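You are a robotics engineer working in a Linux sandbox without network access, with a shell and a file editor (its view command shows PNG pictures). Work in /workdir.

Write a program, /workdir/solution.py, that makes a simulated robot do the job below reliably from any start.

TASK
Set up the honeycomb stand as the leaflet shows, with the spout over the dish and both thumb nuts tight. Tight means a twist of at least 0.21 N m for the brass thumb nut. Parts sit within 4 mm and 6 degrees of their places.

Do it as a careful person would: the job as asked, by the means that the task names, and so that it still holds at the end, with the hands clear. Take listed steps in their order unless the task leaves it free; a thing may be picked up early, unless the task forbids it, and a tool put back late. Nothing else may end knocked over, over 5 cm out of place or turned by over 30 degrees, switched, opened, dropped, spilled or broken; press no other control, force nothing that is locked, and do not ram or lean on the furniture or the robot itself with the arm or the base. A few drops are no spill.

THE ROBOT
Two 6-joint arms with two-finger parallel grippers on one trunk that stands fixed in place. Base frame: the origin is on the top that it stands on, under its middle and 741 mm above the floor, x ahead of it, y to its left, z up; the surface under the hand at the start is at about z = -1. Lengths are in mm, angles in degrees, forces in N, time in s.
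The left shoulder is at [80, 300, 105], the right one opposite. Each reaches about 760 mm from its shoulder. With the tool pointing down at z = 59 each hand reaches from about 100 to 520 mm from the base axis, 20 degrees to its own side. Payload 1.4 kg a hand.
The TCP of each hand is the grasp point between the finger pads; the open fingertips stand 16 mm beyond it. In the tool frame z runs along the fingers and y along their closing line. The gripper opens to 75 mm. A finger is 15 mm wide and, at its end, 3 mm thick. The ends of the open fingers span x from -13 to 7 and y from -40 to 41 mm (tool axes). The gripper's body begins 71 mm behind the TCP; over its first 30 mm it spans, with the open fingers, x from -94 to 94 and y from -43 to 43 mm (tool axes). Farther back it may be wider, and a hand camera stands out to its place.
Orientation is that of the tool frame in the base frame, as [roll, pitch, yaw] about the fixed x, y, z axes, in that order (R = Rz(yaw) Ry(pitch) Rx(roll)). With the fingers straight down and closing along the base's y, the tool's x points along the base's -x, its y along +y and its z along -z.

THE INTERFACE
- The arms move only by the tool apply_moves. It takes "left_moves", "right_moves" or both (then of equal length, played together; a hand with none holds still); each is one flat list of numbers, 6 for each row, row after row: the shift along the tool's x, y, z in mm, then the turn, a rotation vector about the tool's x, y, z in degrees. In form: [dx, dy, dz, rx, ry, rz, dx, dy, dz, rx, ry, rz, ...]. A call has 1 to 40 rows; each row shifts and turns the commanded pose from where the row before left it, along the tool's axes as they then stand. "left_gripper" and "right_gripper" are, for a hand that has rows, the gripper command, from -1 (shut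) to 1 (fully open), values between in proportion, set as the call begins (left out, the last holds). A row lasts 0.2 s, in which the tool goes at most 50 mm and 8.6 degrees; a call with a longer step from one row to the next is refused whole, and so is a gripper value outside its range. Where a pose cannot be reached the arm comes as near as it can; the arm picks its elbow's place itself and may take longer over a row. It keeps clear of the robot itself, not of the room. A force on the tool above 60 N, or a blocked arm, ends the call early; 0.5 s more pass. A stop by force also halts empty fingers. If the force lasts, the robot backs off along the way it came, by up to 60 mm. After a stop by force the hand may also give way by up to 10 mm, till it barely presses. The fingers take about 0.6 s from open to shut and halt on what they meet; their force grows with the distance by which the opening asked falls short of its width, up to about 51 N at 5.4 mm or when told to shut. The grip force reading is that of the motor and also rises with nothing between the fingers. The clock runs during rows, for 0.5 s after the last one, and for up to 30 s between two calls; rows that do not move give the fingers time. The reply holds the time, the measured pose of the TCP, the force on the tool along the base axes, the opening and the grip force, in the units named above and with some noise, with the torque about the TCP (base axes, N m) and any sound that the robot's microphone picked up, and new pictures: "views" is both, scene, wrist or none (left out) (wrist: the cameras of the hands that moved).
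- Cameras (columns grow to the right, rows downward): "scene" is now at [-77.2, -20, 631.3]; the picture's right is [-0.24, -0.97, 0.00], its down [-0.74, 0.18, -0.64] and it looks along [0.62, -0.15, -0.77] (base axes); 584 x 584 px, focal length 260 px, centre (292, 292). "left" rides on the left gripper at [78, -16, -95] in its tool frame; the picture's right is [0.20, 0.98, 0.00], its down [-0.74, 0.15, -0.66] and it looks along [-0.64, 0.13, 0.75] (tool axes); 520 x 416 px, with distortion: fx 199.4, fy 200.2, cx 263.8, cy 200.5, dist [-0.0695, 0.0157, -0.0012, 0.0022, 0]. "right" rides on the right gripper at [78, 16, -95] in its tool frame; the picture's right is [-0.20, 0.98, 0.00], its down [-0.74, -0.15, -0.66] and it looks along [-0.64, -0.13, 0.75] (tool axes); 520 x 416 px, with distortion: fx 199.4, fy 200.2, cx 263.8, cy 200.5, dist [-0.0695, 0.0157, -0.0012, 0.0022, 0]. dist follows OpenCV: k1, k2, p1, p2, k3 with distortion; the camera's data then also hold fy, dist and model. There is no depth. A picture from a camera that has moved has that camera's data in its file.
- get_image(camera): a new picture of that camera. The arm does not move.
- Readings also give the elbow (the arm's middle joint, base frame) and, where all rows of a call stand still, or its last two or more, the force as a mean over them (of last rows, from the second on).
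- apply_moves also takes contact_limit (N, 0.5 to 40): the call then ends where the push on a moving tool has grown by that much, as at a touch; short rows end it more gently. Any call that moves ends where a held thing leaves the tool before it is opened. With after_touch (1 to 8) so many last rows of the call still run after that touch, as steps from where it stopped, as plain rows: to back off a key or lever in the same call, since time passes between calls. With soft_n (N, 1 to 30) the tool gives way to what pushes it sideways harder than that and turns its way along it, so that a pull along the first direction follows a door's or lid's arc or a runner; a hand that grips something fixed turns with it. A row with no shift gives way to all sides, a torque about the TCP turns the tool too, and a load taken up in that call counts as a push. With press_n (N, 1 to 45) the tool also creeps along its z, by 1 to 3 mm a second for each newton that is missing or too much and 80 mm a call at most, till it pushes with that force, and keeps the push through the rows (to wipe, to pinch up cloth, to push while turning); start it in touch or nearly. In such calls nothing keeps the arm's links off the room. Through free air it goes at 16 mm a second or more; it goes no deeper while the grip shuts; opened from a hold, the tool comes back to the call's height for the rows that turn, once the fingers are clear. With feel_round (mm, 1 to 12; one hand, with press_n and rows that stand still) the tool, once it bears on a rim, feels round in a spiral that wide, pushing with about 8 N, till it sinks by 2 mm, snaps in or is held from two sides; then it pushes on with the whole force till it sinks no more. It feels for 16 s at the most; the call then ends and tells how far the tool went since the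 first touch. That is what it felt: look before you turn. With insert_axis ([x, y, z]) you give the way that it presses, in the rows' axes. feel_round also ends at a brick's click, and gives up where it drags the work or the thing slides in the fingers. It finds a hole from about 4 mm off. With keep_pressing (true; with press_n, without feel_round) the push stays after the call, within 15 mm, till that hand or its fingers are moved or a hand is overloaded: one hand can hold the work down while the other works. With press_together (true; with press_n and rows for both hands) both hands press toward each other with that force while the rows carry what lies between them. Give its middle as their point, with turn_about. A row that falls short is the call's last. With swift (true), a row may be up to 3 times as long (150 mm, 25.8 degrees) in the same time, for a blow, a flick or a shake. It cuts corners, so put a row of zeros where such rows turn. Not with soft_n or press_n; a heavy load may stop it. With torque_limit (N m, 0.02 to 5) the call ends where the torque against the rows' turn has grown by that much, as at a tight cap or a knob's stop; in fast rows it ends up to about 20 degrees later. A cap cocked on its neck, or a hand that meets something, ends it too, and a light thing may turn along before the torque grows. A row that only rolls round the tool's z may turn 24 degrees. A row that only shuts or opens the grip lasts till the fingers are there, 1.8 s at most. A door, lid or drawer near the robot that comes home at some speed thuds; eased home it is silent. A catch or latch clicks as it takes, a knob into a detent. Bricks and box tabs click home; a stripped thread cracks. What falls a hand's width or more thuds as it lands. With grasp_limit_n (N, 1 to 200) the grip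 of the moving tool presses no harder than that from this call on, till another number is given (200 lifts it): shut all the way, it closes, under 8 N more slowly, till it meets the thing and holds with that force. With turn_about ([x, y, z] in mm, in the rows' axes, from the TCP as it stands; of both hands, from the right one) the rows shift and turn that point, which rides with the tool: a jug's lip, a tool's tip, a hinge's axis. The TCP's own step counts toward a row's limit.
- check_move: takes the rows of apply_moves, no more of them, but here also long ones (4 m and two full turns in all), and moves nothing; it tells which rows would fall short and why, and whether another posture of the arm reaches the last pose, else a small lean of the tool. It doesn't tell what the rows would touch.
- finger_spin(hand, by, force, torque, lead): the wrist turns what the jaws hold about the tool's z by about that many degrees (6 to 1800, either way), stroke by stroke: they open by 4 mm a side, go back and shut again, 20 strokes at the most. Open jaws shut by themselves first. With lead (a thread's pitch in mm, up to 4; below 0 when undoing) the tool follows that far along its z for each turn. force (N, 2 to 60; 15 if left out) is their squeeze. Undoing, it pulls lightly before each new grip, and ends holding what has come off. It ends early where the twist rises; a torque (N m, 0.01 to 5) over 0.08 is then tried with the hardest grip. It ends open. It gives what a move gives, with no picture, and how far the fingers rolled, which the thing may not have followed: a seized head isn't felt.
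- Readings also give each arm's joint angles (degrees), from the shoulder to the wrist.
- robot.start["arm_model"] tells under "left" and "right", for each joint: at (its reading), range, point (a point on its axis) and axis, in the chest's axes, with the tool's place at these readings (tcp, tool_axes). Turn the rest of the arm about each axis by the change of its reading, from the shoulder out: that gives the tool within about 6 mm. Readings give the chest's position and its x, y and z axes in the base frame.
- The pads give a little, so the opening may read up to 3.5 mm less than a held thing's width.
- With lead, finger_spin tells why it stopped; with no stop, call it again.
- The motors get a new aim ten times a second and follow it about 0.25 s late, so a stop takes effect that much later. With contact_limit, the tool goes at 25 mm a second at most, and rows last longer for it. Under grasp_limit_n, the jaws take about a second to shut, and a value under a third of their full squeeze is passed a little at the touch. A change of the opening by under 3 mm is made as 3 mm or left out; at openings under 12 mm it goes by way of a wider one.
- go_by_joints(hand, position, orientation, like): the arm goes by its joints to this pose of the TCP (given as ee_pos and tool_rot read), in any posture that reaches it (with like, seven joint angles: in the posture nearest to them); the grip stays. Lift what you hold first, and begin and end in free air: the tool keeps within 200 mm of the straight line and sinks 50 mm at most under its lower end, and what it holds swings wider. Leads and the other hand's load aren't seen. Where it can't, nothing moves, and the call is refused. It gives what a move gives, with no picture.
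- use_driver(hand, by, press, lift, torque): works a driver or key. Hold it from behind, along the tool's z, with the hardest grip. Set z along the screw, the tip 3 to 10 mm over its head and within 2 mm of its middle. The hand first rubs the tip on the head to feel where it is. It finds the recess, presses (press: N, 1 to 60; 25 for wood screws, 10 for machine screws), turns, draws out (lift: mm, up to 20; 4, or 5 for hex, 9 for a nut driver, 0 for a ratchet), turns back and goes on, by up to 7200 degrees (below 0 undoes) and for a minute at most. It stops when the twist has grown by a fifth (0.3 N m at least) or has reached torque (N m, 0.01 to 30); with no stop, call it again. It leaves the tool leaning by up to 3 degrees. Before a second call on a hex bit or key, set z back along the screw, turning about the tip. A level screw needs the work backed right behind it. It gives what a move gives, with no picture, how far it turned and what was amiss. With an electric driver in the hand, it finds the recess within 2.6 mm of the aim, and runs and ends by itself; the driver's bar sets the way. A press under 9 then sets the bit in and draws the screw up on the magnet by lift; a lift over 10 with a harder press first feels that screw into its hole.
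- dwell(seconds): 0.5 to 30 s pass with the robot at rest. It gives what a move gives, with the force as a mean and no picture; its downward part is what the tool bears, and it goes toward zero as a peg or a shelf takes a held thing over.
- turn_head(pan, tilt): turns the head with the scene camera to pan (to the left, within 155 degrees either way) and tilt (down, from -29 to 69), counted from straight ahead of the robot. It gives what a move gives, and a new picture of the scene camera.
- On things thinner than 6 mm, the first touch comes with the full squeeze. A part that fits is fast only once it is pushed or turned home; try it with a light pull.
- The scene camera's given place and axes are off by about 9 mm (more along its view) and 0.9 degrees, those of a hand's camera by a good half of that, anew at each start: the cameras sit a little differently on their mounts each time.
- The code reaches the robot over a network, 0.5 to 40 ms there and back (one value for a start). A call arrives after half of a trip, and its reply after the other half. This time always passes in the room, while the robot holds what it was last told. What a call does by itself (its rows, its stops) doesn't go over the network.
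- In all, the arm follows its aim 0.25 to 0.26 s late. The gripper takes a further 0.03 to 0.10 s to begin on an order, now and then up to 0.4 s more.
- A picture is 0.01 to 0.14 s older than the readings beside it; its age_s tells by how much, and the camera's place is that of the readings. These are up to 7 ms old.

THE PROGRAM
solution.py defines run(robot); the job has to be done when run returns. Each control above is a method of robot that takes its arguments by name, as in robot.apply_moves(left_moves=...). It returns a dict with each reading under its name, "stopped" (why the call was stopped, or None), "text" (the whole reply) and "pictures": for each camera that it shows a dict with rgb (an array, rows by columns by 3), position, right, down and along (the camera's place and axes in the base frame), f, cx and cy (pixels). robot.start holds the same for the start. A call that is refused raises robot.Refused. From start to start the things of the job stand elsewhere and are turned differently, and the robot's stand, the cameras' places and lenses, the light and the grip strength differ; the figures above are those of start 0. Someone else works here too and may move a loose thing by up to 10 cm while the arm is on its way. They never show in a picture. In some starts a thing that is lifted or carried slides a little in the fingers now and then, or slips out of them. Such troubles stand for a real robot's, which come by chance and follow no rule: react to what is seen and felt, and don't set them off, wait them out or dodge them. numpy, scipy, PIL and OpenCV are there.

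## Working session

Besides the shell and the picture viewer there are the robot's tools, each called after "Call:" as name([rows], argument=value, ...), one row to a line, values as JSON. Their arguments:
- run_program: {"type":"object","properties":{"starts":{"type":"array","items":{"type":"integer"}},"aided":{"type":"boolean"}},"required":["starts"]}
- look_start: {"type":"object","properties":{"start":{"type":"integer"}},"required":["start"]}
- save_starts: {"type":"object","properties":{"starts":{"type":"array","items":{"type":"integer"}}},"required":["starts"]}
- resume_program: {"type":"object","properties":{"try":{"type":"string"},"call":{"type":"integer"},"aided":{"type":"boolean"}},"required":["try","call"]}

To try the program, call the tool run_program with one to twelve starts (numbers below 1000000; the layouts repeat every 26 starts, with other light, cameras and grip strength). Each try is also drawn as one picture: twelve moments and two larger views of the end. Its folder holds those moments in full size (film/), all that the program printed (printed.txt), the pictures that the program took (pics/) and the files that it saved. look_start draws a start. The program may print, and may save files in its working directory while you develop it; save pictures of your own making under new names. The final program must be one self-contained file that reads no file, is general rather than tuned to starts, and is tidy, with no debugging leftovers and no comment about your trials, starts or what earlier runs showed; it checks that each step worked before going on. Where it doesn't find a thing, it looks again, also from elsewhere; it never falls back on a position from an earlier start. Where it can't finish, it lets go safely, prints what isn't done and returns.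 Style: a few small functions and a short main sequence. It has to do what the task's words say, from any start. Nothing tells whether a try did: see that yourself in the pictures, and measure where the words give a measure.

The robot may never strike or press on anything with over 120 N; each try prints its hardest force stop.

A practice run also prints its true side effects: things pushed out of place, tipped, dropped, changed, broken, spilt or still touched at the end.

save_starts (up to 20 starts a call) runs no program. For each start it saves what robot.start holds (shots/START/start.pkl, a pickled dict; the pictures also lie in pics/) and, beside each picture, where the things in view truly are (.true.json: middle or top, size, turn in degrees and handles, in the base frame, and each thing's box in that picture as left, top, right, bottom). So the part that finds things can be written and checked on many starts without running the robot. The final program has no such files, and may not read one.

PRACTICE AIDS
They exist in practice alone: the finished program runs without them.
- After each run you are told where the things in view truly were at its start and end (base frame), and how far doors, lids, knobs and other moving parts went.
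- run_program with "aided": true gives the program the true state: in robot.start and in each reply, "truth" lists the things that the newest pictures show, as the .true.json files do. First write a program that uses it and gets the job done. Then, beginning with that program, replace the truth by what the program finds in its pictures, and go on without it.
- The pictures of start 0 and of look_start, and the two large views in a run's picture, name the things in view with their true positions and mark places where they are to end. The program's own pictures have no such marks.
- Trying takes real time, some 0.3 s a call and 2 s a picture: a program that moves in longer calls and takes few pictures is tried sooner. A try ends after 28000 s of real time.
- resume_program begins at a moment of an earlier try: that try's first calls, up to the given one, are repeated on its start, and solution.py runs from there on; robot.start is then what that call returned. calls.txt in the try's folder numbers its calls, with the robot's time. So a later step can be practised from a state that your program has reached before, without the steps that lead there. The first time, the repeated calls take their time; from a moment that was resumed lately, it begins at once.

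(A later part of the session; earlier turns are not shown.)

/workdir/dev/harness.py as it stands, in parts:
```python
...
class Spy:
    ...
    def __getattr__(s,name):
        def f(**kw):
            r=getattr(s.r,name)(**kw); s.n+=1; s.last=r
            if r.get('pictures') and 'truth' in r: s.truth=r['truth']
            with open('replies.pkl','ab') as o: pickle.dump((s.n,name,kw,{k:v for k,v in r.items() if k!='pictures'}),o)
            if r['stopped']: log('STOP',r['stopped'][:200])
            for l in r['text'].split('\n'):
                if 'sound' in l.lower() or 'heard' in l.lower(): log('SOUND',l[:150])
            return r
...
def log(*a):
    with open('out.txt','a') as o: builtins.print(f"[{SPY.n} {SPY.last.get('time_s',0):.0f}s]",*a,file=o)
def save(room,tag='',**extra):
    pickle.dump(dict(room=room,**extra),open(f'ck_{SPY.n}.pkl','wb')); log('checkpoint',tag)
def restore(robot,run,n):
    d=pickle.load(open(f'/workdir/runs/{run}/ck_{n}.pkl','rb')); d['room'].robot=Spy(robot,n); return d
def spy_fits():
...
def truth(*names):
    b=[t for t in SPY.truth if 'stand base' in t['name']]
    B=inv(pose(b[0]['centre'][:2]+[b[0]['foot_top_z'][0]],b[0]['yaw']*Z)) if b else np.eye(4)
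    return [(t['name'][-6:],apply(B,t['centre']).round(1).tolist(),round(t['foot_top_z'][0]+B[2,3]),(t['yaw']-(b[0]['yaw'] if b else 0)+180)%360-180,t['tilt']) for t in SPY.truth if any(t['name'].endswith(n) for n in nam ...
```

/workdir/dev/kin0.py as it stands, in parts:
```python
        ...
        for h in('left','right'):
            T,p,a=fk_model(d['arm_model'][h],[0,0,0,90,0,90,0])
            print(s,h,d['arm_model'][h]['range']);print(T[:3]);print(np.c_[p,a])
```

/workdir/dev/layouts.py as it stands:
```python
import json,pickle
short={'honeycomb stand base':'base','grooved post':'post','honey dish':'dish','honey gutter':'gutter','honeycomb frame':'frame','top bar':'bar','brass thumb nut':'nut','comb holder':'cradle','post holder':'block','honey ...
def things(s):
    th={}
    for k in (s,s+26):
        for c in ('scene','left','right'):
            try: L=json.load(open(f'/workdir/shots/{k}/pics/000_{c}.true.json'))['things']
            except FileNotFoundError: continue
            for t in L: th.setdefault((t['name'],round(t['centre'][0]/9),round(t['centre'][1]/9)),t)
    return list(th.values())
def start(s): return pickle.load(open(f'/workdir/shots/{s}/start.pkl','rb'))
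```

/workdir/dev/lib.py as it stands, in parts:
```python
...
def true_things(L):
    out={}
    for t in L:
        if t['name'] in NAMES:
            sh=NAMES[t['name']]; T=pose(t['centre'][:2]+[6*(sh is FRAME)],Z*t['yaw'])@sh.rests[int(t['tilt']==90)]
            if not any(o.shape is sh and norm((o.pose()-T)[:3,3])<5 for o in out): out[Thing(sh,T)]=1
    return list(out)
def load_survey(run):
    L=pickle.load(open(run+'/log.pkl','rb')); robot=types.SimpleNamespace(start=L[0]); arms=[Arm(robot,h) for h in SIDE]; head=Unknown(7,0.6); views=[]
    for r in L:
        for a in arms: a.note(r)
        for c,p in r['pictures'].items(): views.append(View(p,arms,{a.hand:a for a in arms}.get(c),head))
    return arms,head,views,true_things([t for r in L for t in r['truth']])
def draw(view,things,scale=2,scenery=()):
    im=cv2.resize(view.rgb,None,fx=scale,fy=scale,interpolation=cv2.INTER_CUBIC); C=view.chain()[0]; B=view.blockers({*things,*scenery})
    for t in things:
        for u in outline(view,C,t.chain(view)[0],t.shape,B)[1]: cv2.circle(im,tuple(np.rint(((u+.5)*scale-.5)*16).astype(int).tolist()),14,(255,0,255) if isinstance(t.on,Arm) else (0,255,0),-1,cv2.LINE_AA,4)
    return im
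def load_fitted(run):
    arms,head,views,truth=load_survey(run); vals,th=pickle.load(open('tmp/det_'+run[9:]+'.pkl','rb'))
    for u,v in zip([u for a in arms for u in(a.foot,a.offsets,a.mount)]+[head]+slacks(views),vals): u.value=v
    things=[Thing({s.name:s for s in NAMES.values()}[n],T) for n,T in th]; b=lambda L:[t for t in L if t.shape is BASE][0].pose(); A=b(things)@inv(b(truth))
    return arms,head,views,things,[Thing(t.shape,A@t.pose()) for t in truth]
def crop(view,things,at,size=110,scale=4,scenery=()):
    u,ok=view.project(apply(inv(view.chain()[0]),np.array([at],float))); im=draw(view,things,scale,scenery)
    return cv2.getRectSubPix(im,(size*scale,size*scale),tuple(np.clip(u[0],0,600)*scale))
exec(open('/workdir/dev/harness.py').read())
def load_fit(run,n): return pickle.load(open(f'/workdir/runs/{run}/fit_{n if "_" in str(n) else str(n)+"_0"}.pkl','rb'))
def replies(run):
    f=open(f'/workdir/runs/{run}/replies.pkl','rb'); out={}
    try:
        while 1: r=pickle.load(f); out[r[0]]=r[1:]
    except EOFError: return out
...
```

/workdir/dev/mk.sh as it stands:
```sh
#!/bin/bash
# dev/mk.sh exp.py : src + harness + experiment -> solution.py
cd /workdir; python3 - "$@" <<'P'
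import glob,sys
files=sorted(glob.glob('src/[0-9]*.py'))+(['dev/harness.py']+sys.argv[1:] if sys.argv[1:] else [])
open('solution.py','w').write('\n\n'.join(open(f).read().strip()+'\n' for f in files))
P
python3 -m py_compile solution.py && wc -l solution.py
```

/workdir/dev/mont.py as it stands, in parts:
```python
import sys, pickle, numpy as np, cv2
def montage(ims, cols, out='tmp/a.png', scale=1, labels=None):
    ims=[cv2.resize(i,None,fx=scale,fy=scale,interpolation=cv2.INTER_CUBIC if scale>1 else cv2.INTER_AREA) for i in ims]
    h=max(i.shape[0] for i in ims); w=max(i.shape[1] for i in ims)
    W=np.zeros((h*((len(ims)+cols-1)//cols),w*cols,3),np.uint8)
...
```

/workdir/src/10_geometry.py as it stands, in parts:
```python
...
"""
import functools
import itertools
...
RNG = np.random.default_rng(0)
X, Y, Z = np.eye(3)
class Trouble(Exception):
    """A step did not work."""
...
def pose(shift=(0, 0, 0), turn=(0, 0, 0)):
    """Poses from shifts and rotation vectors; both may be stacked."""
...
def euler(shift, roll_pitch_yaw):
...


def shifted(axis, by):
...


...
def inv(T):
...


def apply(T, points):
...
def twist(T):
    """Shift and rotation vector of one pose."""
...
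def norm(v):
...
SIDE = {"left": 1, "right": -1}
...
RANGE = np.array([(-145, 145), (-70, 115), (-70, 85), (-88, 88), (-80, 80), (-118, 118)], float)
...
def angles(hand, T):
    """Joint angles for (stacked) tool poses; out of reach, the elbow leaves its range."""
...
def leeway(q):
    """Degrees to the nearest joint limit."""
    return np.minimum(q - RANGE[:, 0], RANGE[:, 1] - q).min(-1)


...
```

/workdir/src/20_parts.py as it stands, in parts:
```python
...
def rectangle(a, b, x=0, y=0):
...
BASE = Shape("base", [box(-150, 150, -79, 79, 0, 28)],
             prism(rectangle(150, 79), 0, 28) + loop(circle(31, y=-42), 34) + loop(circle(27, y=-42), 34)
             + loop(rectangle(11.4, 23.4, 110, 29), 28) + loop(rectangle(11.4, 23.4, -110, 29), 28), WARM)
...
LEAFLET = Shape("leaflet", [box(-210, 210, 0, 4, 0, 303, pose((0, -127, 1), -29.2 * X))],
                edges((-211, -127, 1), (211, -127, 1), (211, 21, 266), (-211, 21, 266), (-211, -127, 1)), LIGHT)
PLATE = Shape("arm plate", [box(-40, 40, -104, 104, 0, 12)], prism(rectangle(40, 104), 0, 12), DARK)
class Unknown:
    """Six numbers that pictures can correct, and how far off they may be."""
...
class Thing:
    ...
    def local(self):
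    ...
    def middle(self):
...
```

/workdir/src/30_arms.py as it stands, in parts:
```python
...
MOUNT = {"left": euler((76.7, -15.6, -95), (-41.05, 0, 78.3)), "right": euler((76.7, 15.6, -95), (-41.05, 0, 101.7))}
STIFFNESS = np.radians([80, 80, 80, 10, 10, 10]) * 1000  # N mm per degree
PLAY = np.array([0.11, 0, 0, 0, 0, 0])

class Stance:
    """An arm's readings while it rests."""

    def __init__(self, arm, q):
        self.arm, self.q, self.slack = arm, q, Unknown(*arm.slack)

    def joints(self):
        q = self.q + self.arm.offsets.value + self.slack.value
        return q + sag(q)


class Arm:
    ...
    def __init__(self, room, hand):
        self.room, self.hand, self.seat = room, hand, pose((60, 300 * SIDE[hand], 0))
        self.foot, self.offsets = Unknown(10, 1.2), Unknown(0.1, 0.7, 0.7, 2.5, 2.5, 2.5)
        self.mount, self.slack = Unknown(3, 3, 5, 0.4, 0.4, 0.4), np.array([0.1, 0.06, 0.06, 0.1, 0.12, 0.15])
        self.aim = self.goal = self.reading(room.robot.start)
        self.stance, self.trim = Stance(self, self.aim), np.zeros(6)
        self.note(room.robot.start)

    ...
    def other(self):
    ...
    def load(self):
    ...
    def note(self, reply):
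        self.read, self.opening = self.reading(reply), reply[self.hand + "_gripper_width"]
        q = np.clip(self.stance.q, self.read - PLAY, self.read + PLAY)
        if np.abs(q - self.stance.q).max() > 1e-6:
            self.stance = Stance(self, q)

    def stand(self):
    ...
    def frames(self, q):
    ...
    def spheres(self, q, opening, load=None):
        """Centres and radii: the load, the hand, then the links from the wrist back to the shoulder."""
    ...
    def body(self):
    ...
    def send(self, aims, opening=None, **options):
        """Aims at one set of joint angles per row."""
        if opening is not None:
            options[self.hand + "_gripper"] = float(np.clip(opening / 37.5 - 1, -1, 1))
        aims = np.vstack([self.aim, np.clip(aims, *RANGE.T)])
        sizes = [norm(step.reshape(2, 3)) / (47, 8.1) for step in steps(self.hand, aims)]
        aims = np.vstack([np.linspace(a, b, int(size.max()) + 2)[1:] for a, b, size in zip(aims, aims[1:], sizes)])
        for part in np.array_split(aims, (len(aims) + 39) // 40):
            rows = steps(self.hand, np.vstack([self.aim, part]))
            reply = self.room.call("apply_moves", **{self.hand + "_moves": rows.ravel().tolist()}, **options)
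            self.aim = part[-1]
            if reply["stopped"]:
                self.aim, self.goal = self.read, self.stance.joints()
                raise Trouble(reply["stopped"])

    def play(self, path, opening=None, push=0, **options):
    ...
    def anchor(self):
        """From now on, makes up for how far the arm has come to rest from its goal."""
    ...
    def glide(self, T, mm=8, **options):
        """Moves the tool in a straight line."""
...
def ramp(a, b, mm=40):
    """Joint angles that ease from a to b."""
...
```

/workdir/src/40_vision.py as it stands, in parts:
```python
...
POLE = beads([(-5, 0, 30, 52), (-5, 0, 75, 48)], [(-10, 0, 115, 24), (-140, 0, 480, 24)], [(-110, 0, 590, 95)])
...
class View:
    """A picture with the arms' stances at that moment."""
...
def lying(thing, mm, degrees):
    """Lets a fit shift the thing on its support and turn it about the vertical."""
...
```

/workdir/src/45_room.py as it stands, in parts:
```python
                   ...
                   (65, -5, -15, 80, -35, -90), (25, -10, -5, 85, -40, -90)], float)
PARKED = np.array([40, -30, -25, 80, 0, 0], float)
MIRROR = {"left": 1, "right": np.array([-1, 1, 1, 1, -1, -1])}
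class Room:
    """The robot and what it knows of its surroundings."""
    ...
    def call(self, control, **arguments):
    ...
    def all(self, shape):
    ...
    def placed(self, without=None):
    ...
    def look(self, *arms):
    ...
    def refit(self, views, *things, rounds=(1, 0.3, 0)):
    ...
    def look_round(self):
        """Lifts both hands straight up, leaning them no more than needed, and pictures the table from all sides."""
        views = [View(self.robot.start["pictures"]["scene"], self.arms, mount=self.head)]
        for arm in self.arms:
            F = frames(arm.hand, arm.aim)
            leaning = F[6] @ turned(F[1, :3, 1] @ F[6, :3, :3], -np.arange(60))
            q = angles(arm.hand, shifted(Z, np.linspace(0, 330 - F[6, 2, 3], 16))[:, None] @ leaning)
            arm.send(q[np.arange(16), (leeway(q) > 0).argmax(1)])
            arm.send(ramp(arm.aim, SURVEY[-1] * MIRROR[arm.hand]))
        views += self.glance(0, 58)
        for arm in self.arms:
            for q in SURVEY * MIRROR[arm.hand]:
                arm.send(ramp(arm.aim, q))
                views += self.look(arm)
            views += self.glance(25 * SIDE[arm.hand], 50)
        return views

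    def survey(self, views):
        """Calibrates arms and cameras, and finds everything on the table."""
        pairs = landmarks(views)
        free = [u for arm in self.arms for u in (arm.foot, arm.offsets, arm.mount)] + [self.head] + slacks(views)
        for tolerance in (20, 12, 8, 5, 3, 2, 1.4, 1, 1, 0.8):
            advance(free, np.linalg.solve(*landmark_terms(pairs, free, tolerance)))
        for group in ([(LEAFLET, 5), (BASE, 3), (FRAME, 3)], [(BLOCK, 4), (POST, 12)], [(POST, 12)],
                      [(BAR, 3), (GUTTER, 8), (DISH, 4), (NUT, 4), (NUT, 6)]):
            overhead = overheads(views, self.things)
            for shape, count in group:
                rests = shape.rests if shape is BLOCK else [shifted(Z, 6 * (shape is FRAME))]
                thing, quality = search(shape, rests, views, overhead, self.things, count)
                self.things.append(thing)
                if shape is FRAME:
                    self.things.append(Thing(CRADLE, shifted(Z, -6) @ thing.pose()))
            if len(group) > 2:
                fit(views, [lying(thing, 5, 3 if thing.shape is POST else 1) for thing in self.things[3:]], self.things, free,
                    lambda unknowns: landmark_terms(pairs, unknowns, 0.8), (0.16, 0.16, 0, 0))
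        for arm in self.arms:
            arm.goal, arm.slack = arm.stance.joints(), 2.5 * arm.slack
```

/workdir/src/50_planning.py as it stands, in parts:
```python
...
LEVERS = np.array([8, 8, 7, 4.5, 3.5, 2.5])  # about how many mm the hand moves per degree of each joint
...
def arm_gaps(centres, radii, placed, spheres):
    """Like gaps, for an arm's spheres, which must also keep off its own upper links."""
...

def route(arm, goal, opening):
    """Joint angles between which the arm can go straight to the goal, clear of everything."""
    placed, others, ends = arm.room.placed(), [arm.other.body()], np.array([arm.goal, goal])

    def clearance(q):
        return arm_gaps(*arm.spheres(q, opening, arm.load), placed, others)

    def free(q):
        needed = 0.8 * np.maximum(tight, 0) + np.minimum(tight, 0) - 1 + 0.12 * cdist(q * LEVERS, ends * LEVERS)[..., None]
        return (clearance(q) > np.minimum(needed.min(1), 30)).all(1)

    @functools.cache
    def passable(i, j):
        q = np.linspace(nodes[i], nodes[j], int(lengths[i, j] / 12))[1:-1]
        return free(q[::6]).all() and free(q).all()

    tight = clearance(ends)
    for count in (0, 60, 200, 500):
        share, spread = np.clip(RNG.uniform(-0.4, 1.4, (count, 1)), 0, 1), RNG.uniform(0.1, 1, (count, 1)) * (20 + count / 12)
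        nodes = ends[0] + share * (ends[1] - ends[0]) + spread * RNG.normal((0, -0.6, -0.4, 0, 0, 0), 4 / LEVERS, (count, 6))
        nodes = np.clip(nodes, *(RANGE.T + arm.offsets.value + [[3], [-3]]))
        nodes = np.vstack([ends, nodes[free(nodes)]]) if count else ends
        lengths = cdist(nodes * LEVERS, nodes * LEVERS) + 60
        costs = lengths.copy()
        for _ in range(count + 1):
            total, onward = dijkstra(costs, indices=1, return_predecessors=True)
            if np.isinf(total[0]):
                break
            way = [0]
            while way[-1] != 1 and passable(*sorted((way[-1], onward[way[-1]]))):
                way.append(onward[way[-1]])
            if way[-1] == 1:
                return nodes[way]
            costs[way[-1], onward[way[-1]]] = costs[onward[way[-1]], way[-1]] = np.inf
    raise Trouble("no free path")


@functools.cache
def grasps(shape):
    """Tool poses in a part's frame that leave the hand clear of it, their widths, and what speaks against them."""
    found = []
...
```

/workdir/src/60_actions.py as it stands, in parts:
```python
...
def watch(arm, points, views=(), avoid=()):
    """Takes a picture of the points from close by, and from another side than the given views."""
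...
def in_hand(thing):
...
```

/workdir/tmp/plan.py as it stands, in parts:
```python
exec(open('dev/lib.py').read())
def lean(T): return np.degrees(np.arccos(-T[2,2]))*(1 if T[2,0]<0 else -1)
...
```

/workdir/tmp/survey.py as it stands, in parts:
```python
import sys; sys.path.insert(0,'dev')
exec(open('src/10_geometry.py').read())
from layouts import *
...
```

View /workdir/tmp/v.png

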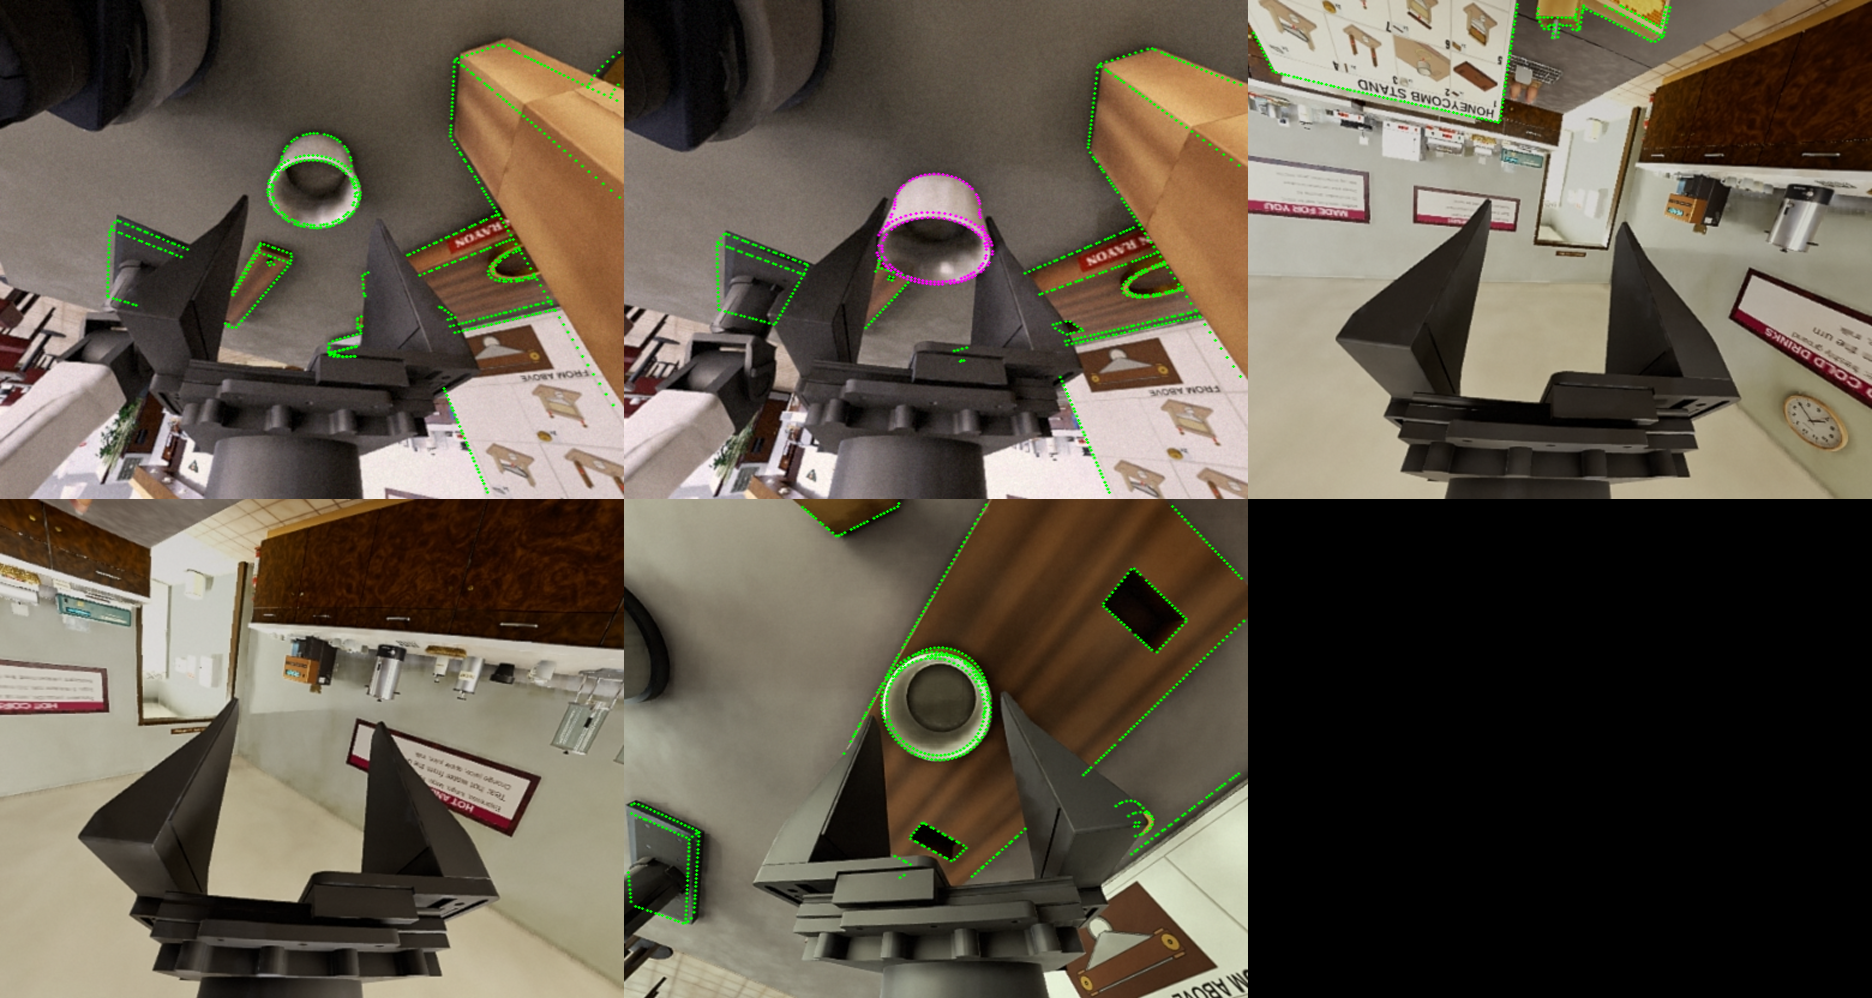

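```bash
cd /workdir && sed -i 's/^        costs = lengths.copy()$/        costs = lengths.copy()\n        passable.cache_clear()/' src/50_planning.py && python3 - <<'E'
p='dev/lib.py'; s=open(p).read()
a=s.index('def load_survey'); b=s.index('def draw')
s=s[:a]+'''def load_survey(run):
    run='/workdir/runs/'+run
    if os.path.exists(run+'/survey.pkl'):
        room,views=pickle.load(open(run+'/survey.pkl','rb')); s=int(run.split('start')[1])%26
        for v in views: del v.png
        return room,views,true_things([t for n,r in replies(run[14:]).items() if n<56 for t in r[2].get('truth',[])]+layouts.things(s))
    L=pickle.load(open(run+'/log.pkl','rb')); room=Room(types.SimpleNamespace(start=L[0])); views=[]
    for r in L:
        for a in room.arms: a.note(r)
        for c,p in r['pictures'].items():
            if r is not L[0] or c=='scene': views.append(View(p,room.arms,{a.hand:a for a in room.arms}.get(c),room.head))
    return room,views,true_things([t for r in L for t in r['truth']])
def yaw(T): return np.degrees(np.arctan2(T[1,0],T[0,0]))
def compare(things,truth):
    m=[min([o for o in truth if o.shape is t.shape] or [t],key=lambda o:norm(o.middle()-t.middle())) for t in things]
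    cen=lambda L:np.array([t.middle()[:2]@(1,1j) for t in L]); a,b=cen(things),cen(m); ok=(abs(a-b)<25)&[t.shape not in(LEAFLET,PLATE) for t in things]
    r=((b[ok]-b[ok].mean())*np.conj(a[ok]-a[ok].mean())).sum(); sc=abs(r)/(abs(a[ok]-a[ok].mean())**2).sum(); r/=abs(r); e=(a-a[ok].mean())*r*sc+b[ok].mean()-b
    return sc,[(t,abs(d),(yaw(t.pose())+np.angle(r,1)-yaw(o.pose())+t.shape.period/2)%max(t.shape.period,1e-9)-t.shape.period/2) for t,o,d in zip(things,m,e)]
'''+s[b:]
a=s.index('def load_fitted'); b=s.index('def crop'); s=s[:a]+s[b:]
open(p,'w').write(s)
E
cat > tmp/a.py <<'E'
exec(open('dev/lib.py').read())
for s in (0,3,7,9):
    run=f'010_start{s}'; _,_,tr=load_survey(run); room=pickle.load(open(f'runs/{run}/ck_55.pkl','rb'))['room']
    sc,c=compare(room.things[2:],tr); print(s,round(sc,4),' | '.join(f'{t.shape.name[-4:]} {d:.1f},{a:.0f}'+(str(t.middle().round()) if d>5 else '') for t,d,a in c))
E
python3 tmp/a.py
```

```text
0 0.9964 flet 26.7,-0[618. -12. 132.] | base 0.5,0 | rame 0.6,-0 | lder 0.3,-0 | lder 0.5,0 | post 0.2,0 | post 0.2,1 |  bar 0.4,0 | tter 0.6,0 | dish 0.6,0 |  nut 0.8,0 |  nut 0.5,0
3 0.9942 flet 30.8,-0[ 603. -149.  132.] | base 0.4,-0 | rame 0.6,-0 | lder 0.4,-1 | lder 0.5,-0 | post 0.7,1 | post 0.5,-0 |  bar 0.2,0 | tter 0.9,-0 | dish 0.5,0 |  nut 0.6,0 |  nut 0.5,0
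7 0.9961 flet 28.4,-1[610.  60. 132.] | base 0.7,0 | rame 0.6,-0 | lder 0.6,-0 | lder 0.7,-0 | post 0.5,0 | post 0.2,-0 |  bar 1.1,-0 | tter 1.4,-0 | dish 0.7,0 |  nut 0.3,0 |  nut 0.6,0
9 0.995 flet 23.2,0[644.   7. 133.] | base 0.5,0 | rame 0.7,-0 | lder 0.6,-0 | lder 0.4,0 | post 0.6,0 | post 0.6,1 |  bar 1.0,0 | tter 1.9,-0 | dish 1.0,0 |  nut 0.3,0 |  nut 0.5,0
```

```bash
cd /workdir && cat > tmp/a.py <<'E'
exec(open('dev/lib.py').read())
R=replies('010_start7')
for n in (75,76): print(n,{k:(len(v)//6 if 'moves' in k else v) for k,v in R[n][1].items()},R[n][2]['text'][:330].replace('\n','; '), '...', R[n][2]['text'][-300:])
room,views,things,tr,res=load_fit('010_start7',77); a=room.arms[0]
print(a.goal,a.stance.joints(),a.pose(),things[0].pose(),twist(inv(things[0].pose())@a.pose()))
E
python3 tmp/a.py
```

```text
75 {'right_moves': 36} time_s: 236.6; left_ee_pos: [187.2, 407.6, 415.2]; left_tool_rot: [-178.2, 61.7, -136.9]; left_force: [0.3, -0.6, 0.0]; left_wrist_torque: [0.0, 0.0, -0.01]; left_gripper_width: 74.9; left_grip_force: 0.2; left_joint angles: [-38.8, -30.7, 0.0, 65.5, 83.5, 92.0, 2.0]; left_elbow: [-29.1, 227.9, 332.2]; right_ee_pos: [190.2, -414.0, 428.6 ... rce: 0.0
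right_joint angles: [-35.7, -29.8, 0.0, 63.6, 81.7, 94.9, -3.1]
right_elbow: [-30.0, -234.9, 334.2]
right joints allow a turn about the tool's z of: [60.0, -50.0]
chest position: [0.1, -0.1, 105.0]
chest axes: [[1.0, 0.0, 0.0], [0.0, 1.0, 0.0], [0.0, 0.0, 1.0]]
head pan, tilt: [-25.0, 50.0]
76 {'left_moves': 26, 'left_gripper': 0.8666666666666667} time_s: 239.0; left_ee_pos: [181.8, 318.4, 367.2]; left_tool_rot: [180.0, 59.8, -171.5]; left_force: [0.3, -0.2, 1.9]; left_wrist_torque: [0.02, 0.0, -0.04]; left_gripper_width: 69.9; left_grip_force: 0.1; left_joint angles: [-9.0, -44.0, 0.0, 81.4, 82.8, 89.6, -0.3]; left_elbow: [-101.3, 274.1, 295.2]; left hand out of reach, approached ... p_force: 0.0
right_joint angles: [-35.5, -29.8, 0.0, 63.6, 81.7, 95.1, -3.2]
right_elbow: [-30.9, -235.1, 334.1]
left joints allow a turn about the tool's z of: [0.0, 0.0]
chest position: [0.1, -0.1, 105.0]
chest axes: [[1.0, 0.0, 0.0], [0.0, 1.0, 0.0], [0.0, 0.0, 1.0]]
head pan, tilt: [-25.0, 50.0]
[-37.07 -52.07  37.5   65.62  -5.15   4.71] [ 10.2  -43.48  -9.11  79.66  -1.67   1.25] [[ -0.43  -0.15   0.89 172.07]
 [ -0.06   0.99   0.14 318.62]
 [ -0.9    0.01  -0.43 391.48]
 [  0.     0.     0.     1.  ]] [[ -0.72  -0.69  -0.   179.98]
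 [  0.69  -0.72   0.   179.63]
 [ -0.    -0.     1.     0.03]
 [  0.     0.     0.     1.  ]] [101.24 -95.35 391.5  119.68  58.24 -74.84]
```

```bash
cd /workdir && cat > tmp/a.py <<'E'
exec(open('dev/lib.py').read())
R=replies('010_start7')
print(R[76][2]['text'][290:900]); base=set(R[1][2]); print([k for k in R[76][2] if k not in base])
for s in (0,3,7,9):
    for n,r in replies(f'010_start{s}').items():
        x=[l for l in r[2]['text'].split('\n') if not any(l.startswith(p) for p in ('time_s','left_','right_','chest','head pan','left joints allow','right joints allow'))]
        if x: print(s,n,[l[:200] for l in x])
room,views,things,tr,res=load_fit('010_start7',77); a=room.arms[0]
c,r=a.spheres(a.stance.joints(),70); d=cdist(c,POLE[:,:3])-r[:,None]-POLE[:,3]; print(d.min())
print(layouts.start(0)['arm_model']['left'])
E
python3 tmp/a.py | cut -c1-1500
```

```text
95.2]
left hand out of reach, approached as far as the arm can: row 9 (row 9: joint 4 at its end (1 is at the shoulder); short by 22.0 mm and 7.0 degrees)
right_ee_pos: [190.1, -414.0, 428.6]
right_tool_rot: [-168.4, 64.0, 151.7]
right_force: [-0.4, -0.6, -1.1]
right_wrist_torque: [0.0, -0.04, 0.01]
right_gripper_width: 69.7
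right_grip_force: 0.0
right_joint angles: [-35.5, -29.8, 0.0, 63.6, 81.7, 95.1, -3.2]
right_elbow: [-30.9, -235.1, 334.1]
left joints allow a turn about the tool's z of: [0.0, 0.0]
chest position: [0.1, -0.1, 105.0]
chest axes: [[1.0, 0.0, 0.0], [0.0, 1.0, 0.0], [0.0, 0.0, 1.0]]
hea
['left hand out of reach, approached as far as the arm can']
7 76 ['left hand out of reach, approached as far as the arm can: row 9 (row 9: joint 4 at its end (1 is at the shoulder); short by 22.0 mm and 7.0 degrees)']
7 78 ["left hand out of reach, approached as far as the arm can: row 1 (row 1: the arm can't take that pose from this posture; short by 10.0 mm and 4.0 degrees)"]
7 79 ['left hand out of reach, approached as far as the arm can: row 3 (row 3: joint 4 at its end (1 is at the shoulder); short by 5.0 mm and 5.0 degrees)']
7 80 ["left hand out of reach, approached as far as the arm can: row 1 (row 1: the arm can't take that pose from this posture; short by 9.0 mm and 2.0 degrees)"]
170.6927840487171
{'at': [0.39, 25.76, 0.0, 78.31, 77.61, 89.78, 0.42], 'range': [[-148.0, 173.0], [-88.0, 118.0], [0.0, 0.0], [2.0, 175.0], [-88.0, 88.0], [2.0, 178.0], [-118.0, 118.0]], 'point': [[60.0, 300.0, -40.9], [80.0, 299.8, 0.0], [80.0, 299.8, 0.0], [194.7, 299.0, 237.8], [447.0, 297.3, 236.4], [484.3, 297.1, 161.3], [443.8, 297.2, 127.2]], 'axis': [[0.0, 0.0, -1.0], [0.0069, 1.0, 0.0], [0.0, 0.0, 0.0], [0.0069, 1.0, 0.0], [0.0069, 1.0, 0.0], [0.9995, -0.0069, -0.0293], [0.0294, 0.0037, 0.9996]], 'slides': [False, False, False, False, False, False, False], 'tcp': [395.9, 296.7, -2.5], 'tool_axes': [[-0.9996, -0.0004, 0.0294], [-0.0005, 1.0, -0.0037], [-0.0294, -0.0037, -0.9996]]}
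```

```bash
cd /workdir && python3 - <<'E'
p='src/10_geometry.py'; s=open(p).read()
s=s.replace('''    """Degrees to the nearest joint limit."""
    return np.minimum(q - RANGE[:, 0], RANGE[:, 1] - q).min(-1)''','''    """Degrees to the nearest joint limit, or to where the wrist gets too near the first joint's axis."""
    upper, fore, hand = np.moveaxis(np.radians(np.cumsum(q[..., 1:4], -1)), -1, 0)
    out = 20 + 264 * np.sin(upper) + 245 * np.cos(fore) + 60 * np.sin(fore) + 74 * np.cos(hand)
    return np.minimum(np.minimum(q - RANGE[:, 0], RANGE[:, 1] - q).min(-1), (out - 60) / 6)''')
open(p,'w').write(s)
p='src/45_room.py'; s=open(p).read()
s=s.replace("[40, -30, -25, 80, 0, 0]","[40, -20, -18, 80, 0, 0]")
open(p,'w').write(s)
p='src/50_planning.py'; s=open(p).read()
s=s.replace("        return (clearance(q) > np.minimum(needed.min(1), 30)).all(1)","        return (clearance(q) > np.minimum(needed.min(1), 30)).all(1) & (arm.leeway(q) > min(0, *arm.leeway(ends)) - 0.1)")
open(p,'w').write(s)
p='src/30_arms.py'; s=open(p).read()
s=s.replace('''            if reply["stopped"]:
                self.aim, self.goal = self.read, self.stance.joints()
                raise Trouble(reply["stopped"])
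''','''            if reply["stopped"] or "out of reach" in reply["text"]:
                self.halt(reply)
                raise Trouble(reply["stopped"] or "out of reach")

    def halt(self, reply):
        """Aims the arm at where it stands, as its aim is not known after a call that ended early."""
        self.aim, self.goal, self.trim = self.read, self.stance.joints(), np.zeros(6)
        with contextlib.suppress(self.room.robot.Refused):
            self.room.call("go_by_joints", hand=self.hand, position=reply[self.hand + "_ee_pos"],
                           orientation=reply[self.hand + "_tool_rot"], like=reply[self.hand + "_joint angles"])
''')
open(p,'w').write(s)
E
sed -i 's/^import functools/import contextlib\nimport functools/' src/10_geometry.py
sed -i "s/if 'sound' in l.lower() or 'heard' in l.lower(): log('SOUND',l\[:150\])/if not l.startswith(('time_s','left_','right_','chest','head pan','left joints allow','right joints allow')): log('TEXT',l[:220])/" dev/harness.py
cat > tmp/e2.py <<'E'
def run(robot):
    global print; print=log
    d=restore(robot,'010_start0',91); room,g,post=d['room'],d['g'],d['thing']; spy_fits(); arm=post.on; base=room.all(BASE)[0]
    try:
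        top=lambda: base.pose()@g.L@shifted(Z,20)
        want=lambda *p,t=(0,0,0): top()@pose(p,t)@inv(post.local())
        rel=lambda: twist(inv(top())@post.pose())
        for h in (12,6,4): arm.anchor(); arm.glide(want(0,0,h),3); log(h,rel())
        pts=apply(top(),[(x,y,z) for x,y in rectangle(12,24) for z in (1,5)]); views=room.look(*room.arms); views+=watch(arm.other,pts,[v for v in views if v.arm is not arm])
        log(room.refit(views,in_hand(post),lying(base,2,.5)),rel(),truth('post'))
        for k in range(24):
            off=RNG.normal(size=2)*0.5*(k>3)
            for h in (5,3): arm.anchor(); arm.glide(want(*off,h),3)
            arm.anchor(); a=rel(); arm.glide(want(*off,0),3); b=rel(); arm.glide(want(*off,-7),2); log('peck',a[:3],b,rel())
            arm.glide(want(0,0,8),4)
        for h in (5,3): arm.anchor(); arm.glide(want(2,1.5,h),3)
        ax=(-Z@arm.pose()[:3,:3]).tolist()
        r=room.call('apply_moves',**{arm.hand+'_moves':[0]*18},press_n=8,feel_round=4,insert_axis=ax); log('feel',rel())
        arm.halt(r); log('halt',rel(),arm.read-arm.aim)
        arm.glide(shifted(Z,25)@arm.pose(),3); log('up',rel(),arm.read-arm.aim)
        log(room.refit(room.look(*room.arms),in_hand(post),lying(base,2,.5)),post.error.value,rel(),truth('post'))
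        save(room,'post hover',g=g,thing=post)
    except Exception: log(traceback.format_exc())
E
dev/mk.sh tmp/e2.py
```

```text
1223 solution.py
```

Call:
resume_program(try="010_start0", call=91, aided=true)

```text
start 0: the program ran to its end; ended at 286 s after 4 calls; force stops 0; side effects: hc post0 is still touched; picture: runs/011_start0/film.png
truly, at the start (base frame, mm): honeycomb stand base middle [355.0, -46.0, 16.0], turned -95.0 degrees; grooved post middle [194.0, -52.0, 103.0], turned 42.0 degrees; grooved post middle [498.0, 86.0, 103.0], turned 177.0 degrees; honey dish middle [206.0, -301.0, 16.0], turned 80.0 degrees; honey gutter middle [231.0, -492.0, 10.0], turned -60.0 degrees; honeycomb frame middle [435.0, 262.0, 55.0], turned -93.0 degrees; top bar middle [492.0, -390.0, 5.0], turned 136.0 degrees; brass thumb nut middle [502.0, -17.0, 7.0], turned 103.0 degrees; brass thumb nut middle [113.0, -100.0, 7.0], turned -180.0 degrees; comb holder middle [435.0, 262.0, 10.0], turned -93.0 degrees; post holder middle [272.0, 238.0, 13.0], turned -85.0 degrees; honeycomb stand leaflet middle [641.0, -6.0, 131.0], turned -84.0 degrees
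truly, at the end (base frame, mm): honeycomb stand base middle [355.0, -46.0, 16.0], turned -95.0 degrees; grooved post middle [374.0, -158.0, 134.0], turned 85.0 degrees; grooved post middle [498.0, 86.0, 103.0], turned 177.0 degrees; honey dish middle [315.0, -42.0, 43.0], turned -40.0 degrees; honey gutter middle [231.0, -492.0, 10.0], turned -60.0 degrees; honeycomb frame middle [435.0, 262.0, 55.0], turned -93.0 degrees; top bar middle [492.0, -390.0, 5.0], turned 136.0 degrees; brass thumb nut middle [502.0, -17.0, 7.0], turned 103.0 degrees; brass thumb nut middle [113.0, -100.0, 7.0], turned -180.0 degrees; honeycomb stand leaflet middle [641.0, -6.0, 131.0], turned -84.0 degrees; post holder middle [272.0, 238.0, 13.0], turned -85.0 degrees
```

```bash
cd /workdir; d=$(ls -d runs/* | tail -1); echo $d; cut -c1-260 $d/out.txt
```

```text
runs/011_start0
[92 283s] 12 [-1.93 -0.88 13.79  0.04  0.14  0.04]
[93 284s] 6 [-0.96 -0.41  1.94  0.45  0.14 -0.54]
[94 285s] 4 [ 0.87  0.07  4.58  0.16 -0.31 -0.27]
[95 286s] Traceback (most recent call last):
  File "solution.py", line 1209, in run
    pts=apply(top(),[(x,y,z) for x,y in rectangle(12,24) for z in (1,5)]); views=room.look(*room.arms); views+=watch(arm.other,pts,[v for v in views if v.arm is not arm])
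                                                                                                               ~~~~~^^^^^^^^^^^^^^^^^^^^^^^^^^^^^^^^^^^^^^^^^^^^^^^^^^^^^^
  File "solution.py", line 1072, in watch
    travel(arm, q[best[merit[best].argmax()]])
    ~~~~~~^^^^^^^^^^^^^^^^^^^^^^^^^^^^^^^^^^^^
  File "solution.py", line 1042, in travel
    way, arm.trim = route(arm, goal, opening or arm.opening), np.zeros(6)
                    ~~~~~^^^^^^^^^^^^^^^^^^^^^^^^^^^^^^^^^^^
  File "solution.py", line 895, in route
    raise Trouble("no free path")
<run_path>.Trouble: no free path
```

```bash
cd /workdir && cat > tmp/a.py <<'E'
exec(open('dev/lib.py').read())
R={**replies('010_start0'),**replies('011_start0')}
st=layouts.start(0); cmd={h:euler(st[h+'_ee_pos'],st[h+'_tool_rot']) for h in SIDE}
for n,(name,kw,r) in R.items():
    for h in SIDE:
        rows=np.reshape(kw.get(h+'_moves',[]),(-1,6)); q0=angles(h,cmd[h])
        for x in rows: cmd[h]=cmd[h]@pose(x[:3],x[3:])
        T=euler(r[h+'_ee_pos'],r[h+'_tool_rot'])
        if n>56 and h=='right' and len(rows): print(n,len(rows),angles(h,cmd[h])-q0,angles(h,T)-angles(h,cmd[h]),(T-cmd[h])[:3,3].round(1))
room=pickle.load(open('runs/010_start0/ck_91.pkl','rb'))['room']; a=room.arms[0]; print(a.goal,a.leeway(a.goal),arm_gaps(*a.spheres(a.goal[None],75),room.placed(),[a.other.body()]).min())
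E
python3 tmp/a.py
```

```text
57 22 [ 29.67   7.2   20.49  -6.95 -27.13 -59.25] [-0.04 -0.43 -0.02  0.26  0.38  0.42] [-1.2  1.1  2.2]
58 22 [ 29.77   7.23  21.15  -7.35 -26.59 -59.88] [-0.03  0.12  0.02 -0.02  0.31  0.41] [-1.   0.6 -0.7]
59 1 [0. 0. 0. 0. 0. 0.] [-0.03  0.11  0.07 -0.05  0.31  0.41] [-1.1  0.5 -0.8]
60 3 [-0.92 -0.05  4.85 -4.77 -0.97 -1.11] [ 0.14  0.05 -0.07  0.32  0.26  0.35] [-1.4  0.6  0.4]
61 3 [-1.29  0.6   3.12 -4.39 -0.09 -0.81] [ 0.21 -0.27  0.14  0.06  0.22 -0.  ] [-1.   0.6  0.2]
62 1 [-0.61  0.65  1.39 -1.78 -0.2  -0.14] [ 0.2  -0.25  0.15  0.04  0.3   0.09] [-1.2  0.8  0. ]
63 1 [0. 0. 0. 0. 0. 0.] [ 0.   -0.01  0.19  0.11  0.06  0.09] [-1.4 -0.6 -0.1]
64 1 [ 0.  0.  0. -0.  0.  0.] [ 0.   -0.01  0.19  0.11  0.06  0.09] [-1.4 -0.6 -0.1]
65 6 [-0.31 -4.62 -4.35  9.62 -0.37 -0.  ] [ 0.15  0.21  0.34 -0.77  0.49 -0.02] [-0.4  1.6 -3.1]
66 1 [0. 0. 0. 0. 0. 0.] [ 0.15  0.21  0.34 -0.77  0.49 -0.02] [-0.4  1.6 -3.1]
67 26 [ -2.65   1.4  -24.86  -6.37  29.55  60.85] [ 0.13 -0.36  0.87 -0.02 -0.48 -0.24] [-3.1 -2.7 -2.7]
68 25 [-2.16 18.64 -4.4  -6.43 20.49 47.26] [ 0.16  0.12 -0.03 -0.33 -0.65  0.06] [ 0.9  0.1 -2.1]
69 1 [0. 0. 0. 0. 0. 0.] [ 0.12  0.07  0.01 -0.3  -0.65  0.01] [ 0.8 -0.2 -2. ]
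70 3 [ 1.34 -0.38  0.42 -0.15 -3.89  3.61] [ 0.04  0.44  0.01 -0.11 -0.3   0.09] [ 0.2 -0.3 -3.1]
71 2 [ 0.25  0.14  0.83 -1.58 -0.08 -0.21] [-0.15  0.34  0.15  0.02 -0.21 -0.03] [-0.  -1.5 -3. ]
72 5 [ 0.21  1.27  1.63 -3.09 -0.09  0.15] [-0.26 -0.12 -0.2   0.31 -0.08 -0.19] [ 1.3 -1.3  1.3]
73 2 [-0.26 -0.12 -0.2   0.31 -0.08 -0.19] [-0.15 -0.03  0.03  0.14 -0.02 -0.11] [ 0.1 -1.   0. ]
74 1 [0. 0. 0. 0. 0. 0.] [-0.04 -0.13  0.13 -0.06 -0.1   0.07] [ 0.  -0.5  0. ]
75 4 [-2.61 -1.25 -4.52  7.17 -0.36 -2.81] [ 0.09  0.34  0.46 -0.14  0.32 -0.06] [-2.4  0.2 -3.1]
76 1 [0. 0. 0. 0. 0. 0.] [ 0.12  0.29  0.32 -0.02  0.34 -0.08] [-2.3  0.5 -2.2]
77 39 [ 46.13 -38.45   5.32   0.23 -44.01 -54.23] [ 0.18 -0.16 -0.52  0.69  0.4   0.02] [-2.4 -0.7  2.5]
78 1 [0. 0. 0. 0. 0. 0.] [ 0.13 -0.16 -0.54  0.7   0.43 -0.03] [-2.2 -0.8  2.6]
79 4 [-1.19  1.32  4.28 -5.8  -0.9   0.25] [ 0.23 -0.45 -0.14  0.32  0.32 -0.07] [-2.3 -0.5  2.3]
80 2 [-1.05  1.21  1.83 -2.69  0.77 -0.6 ] [ 0.23 -0.66  0.12  0.2  -0.31  0.17] [-1.  -1.6  2.2]
81 1 [-0.45  0.78  0.91 -1.73  0.83 -0.65] [ 0.19 -0.41 -0.01  0.29 -0.21  0.31] [-1.1 -1.   1.6]
82 1 [0. 0. 0. 0. 0. 0.] [ 0.35 -0.43  0.15  0.11 -0.37  0.35] [-1.4 -0.7  1.1]
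83 1 [0. 0. 0. 0. 0. 0.] [ 0.35 -0.43  0.15  0.11 -0.37  0.35] [-1.4 -0.7  1.1]
84 6 [-0.18  1.18 -9.12  7.18 -0.13  0.05] [ 0.48 -0.3   0.76  0.44 -0.18  0.17] [-3.5 -3.2 -3.8]
85 1 [0. 0. 0. 0. 0. 0.] [ 0.48 -0.28  0.77  0.44 -0.23  0.26] [-3.4 -3.2 -3.9]
86 21 [-49.14  19.26 -22.23  16.73  40.18 -86.75] [ 0.21 -0.31  0.76 -0.17 -0.38  0.34] [-2.3 -0.5 -2.3]
87 1 [0. 0. 0. 0. 0. 0.] [ 0.16 -0.34  0.79 -0.2  -0.4   0.39] [-2.2 -0.8 -2.3]
92 4 [-0.94  0.09  1.98 -1.7   0.33 -0.21] [ 0.08 -0.1  -0.01  0.64 -0.61 -0.16] [-2.  -2.1 -0.4]
93 3 [ 0.29 -0.61  2.53 -2.19  0.04  0.39] [ 0.08  0.28  0.47  0.08 -0.62  0.2 ] [-1.  -1.7 -4.6]
94 1 [ 0.23 -0.48  0.09  0.08  0.01 -0.36] [-0.11  0.32  0.36  0.08 -0.31  0.39] [-0.6 -1.7 -4.1]
95 1 [0. 0. 0. 0. 0. 0.] [-0.05  0.31  0.4   0.03 -0.45  0.53] [-0.6 -1.7 -4.3]
[-80.46  14.15  44.92 -41.83  43.59 -92.23] 19.674518004380147 49.99999999999999
```

```bash
cd /workdir && python3 - <<'E'
p='src/50_planning.py'; s=open(p).read()
a=s.index('def route'); b=s.index('@functools.cache\ndef grasps')
s=s[:a]+'''def route(arm, goal, opening):
    """Joint angles between which the arm can go straight to the goal, clear of everything."""
    placed, others, ends = arm.room.placed(), [arm.other.body()], np.array([arm.goal, goal])

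    def clearance(q):
        return arm_gaps(*arm.spheres(q, opening, arm.load), placed, others)

    def farthest(a, b):
        """How far the way from a to b is free. Near its two ends, the route may be as tight as they are."""
        steps = np.linspace(a, b, int(norm((b - a) * LEVERS) / 12) + 2)[1:]
        for q in np.array_split(steps, len(steps) // 12 + 1):
            needed = (tight + 0.1 * cdist(q * LEVERS, ends * LEVERS)[..., None]).min(1)
            free = (clearance(q) > np.minimum(needed, margin)).all(1) & (arm.leeway(q) > min(1, *arm.leeway(ends)) - 0.1)
            if not free.all():
                return np.vstack([a, q])[free.argmin()]
            a = q[-1]
        return b

    def grow(tree, target):
        way = tree[norm(([way[-1] for way in tree] - target) * LEVERS).argmin()]
        tree.append(way + [farthest(way[-1], target)])
        return tree[-1][-1]

    def shorten(way):
        nodes, short = [q for a, b in zip(way, way[1:]) for q in np.linspace(a, b, 4)[1:]], way[:1]
        while nodes:
            k = next((k for k in reversed(range(len(nodes))) if farthest(short[-1], nodes[k]) is nodes[k]), 0)
            nodes, short = nodes[k + 1:], short + [nodes[k]]
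        return short

    tight, trees, margin = np.minimum(clearance(ends), 0.8 * clearance(ends)) - 1, ([[ends[0]]], [[goal]]), 30
    for attempt in range(700):
        spread = RNG.uniform(5, 70) * RNG.normal((0, -0.4, -0.3, 0, 0, 0), 4 / LEVERS)
        target = ends[0] + np.clip(RNG.uniform(-0.4, 1.4), 0, 1) * (goal - ends[0]) + spread
        node = grow(trees[attempt % 2], np.clip(target, *(RANGE.T + arm.offsets.value + [[2], [-2]])) if attempt else goal)
        if grow(trees[1 - attempt % 2], node) is node:
            return shorten(shorten(trees[1][-1] + trees[0][-1][-2::-1])[::-1])
        margin *= 0.9988
    raise Trouble("no free path")


'''+s[b:]
open(p,'w').write(s)

p='src/30_arms.py'; s=open(p).read()
s=s.replace('''    """An arm's readings while it rests."""

    def __init__(self, arm, q):
        self.arm, self.q, self.slack = arm, q, Unknown(*arm.slack)
''','''    """An arm's readings while it rests, and how far off they are in postures like this one."""

    def __init__(self, arm, q):
        self.arm, self.q, self.slack = arm, q, arm.slack
''')
s=s.replace("np.array([0.1, 0.06, 0.06, 0.1, 0.12, 0.15])","Unknown(*SLACK)")
s=s.replace("PLAY = np.array([0.11, 0, 0, 0, 0, 0])","PLAY, SLACK = np.array([0.11, 0, 0, 0, 0, 0]), np.array([0.1, 0.06, 0.06, 0.1, 0.12, 0.15])")
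s=s.replace('''        q = np.clip(self.stance.q, self.read - PLAY, self.read + PLAY)
        if np.abs(q - self.stance.q).max() > 1e-6:
            self.stance = Stance(self, q)
''','''        self.stance = Stance(self, np.clip(self.stance.q, self.read - PLAY, self.read + PLAY))
''')
open(p,'w').write(s)
p='src/45_room.py'; s=open(p).read()
s=s.replace('''                arm.send(ramp(arm.aim, q))
''','''                arm.slack = Unknown(*SLACK)
                arm.send(ramp(arm.aim, q))
''').replace("arm.goal, arm.slack = arm.stance.joints(), 2.5 * arm.slack","arm.goal = arm.stance.joints()")
open(p,'w').write(s)
p='src/60_actions.py'; s=open(p).read()
s=s.replace('''        way, arm.trim = route(arm, goal, opening or arm.opening), np.zeros(6)
''','''        way, arm.trim, arm.slack = route(arm, goal, opening or arm.opening), np.zeros(6), Unknown(*2.5 * SLACK)
''')
open(p,'w').write(s)
E
cat > tmp/a.py <<'E'
exec(open('dev/lib.py').read())
d=pickle.load(open('runs/010_start0/ck_91.pkl','rb')); room=d['room']; a=room.arms[0]; base=room.all(BASE)[0]
pts=apply(base.pose()@d['g'].L,[(x,y,z) for x,y in rectangle(12,24) for z in (21,25)])
def travel(arm,q):
    t=time.time()
    try: w=route(arm,q,75); print(q.round(),len(w),round(norm(np.diff(w,axis=0)*LEVERS).sum()),round(norm((q-arm.goal)*LEVERS)),round(time.time()-t,1),(arm.frames(q)[6]@MOUNT['left'])[:3,3]-pts.mean(0))
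    except Trouble: print('fail',q,time.time()-t)
Room.look=lambda s,a:[]
for k in range(12): watch(a,pts)
E
python3 tmp/a.py
sed -i 's/^    try:$/    for a in room.arms: a.slack=a.stance.slack\n    try:/' tmp/e2.py; dev/mk.sh tmp/e2.py
```

```text
[-38.  30.  -1.  25. -38. -27.] 5 1116 661 0.3 [-85.42 163.17 115.75]
[-34.  28.  -0.  27. -44.  -9.] 4 1030 693 0.1 [-67.03 204.78 102.66]
[-33.  27.  18. -17. -51. -83.] 6 1364 563 0.4 [-68.16 149.42 175.66]
[-38.  48. -39.  51. -45.  53.] 4 1235 965 0.3 [ 75.61 173.49  72.88]
[-77.  24.   9.  18.  54. -89.] 2 378 378 0.0 [-206.04  -33.72   74.98]
[-73.  35. -15.  30.  31. -65.] 3 699 564 0.1 [-218.82  -53.31   92.5 ]
[-40.  30.   4.  10. -51.  11.] 4 1149 658 0.4 [-44.28 172.15  48.73]
[-81.  18.  29. -10.  45.  51.] 3 426 403 0.1 [-157.51  176.05   82.3 ]
[-67.  24.  -3.  35.  18. -47.] 3 519 519 0.0 [-218.97   53.56  100.82]
[-71.  16.  13.  12.  36. -72.] 2 341 341 0.0 [-212.89   -2.41  111.51]
1226 solution.py
```

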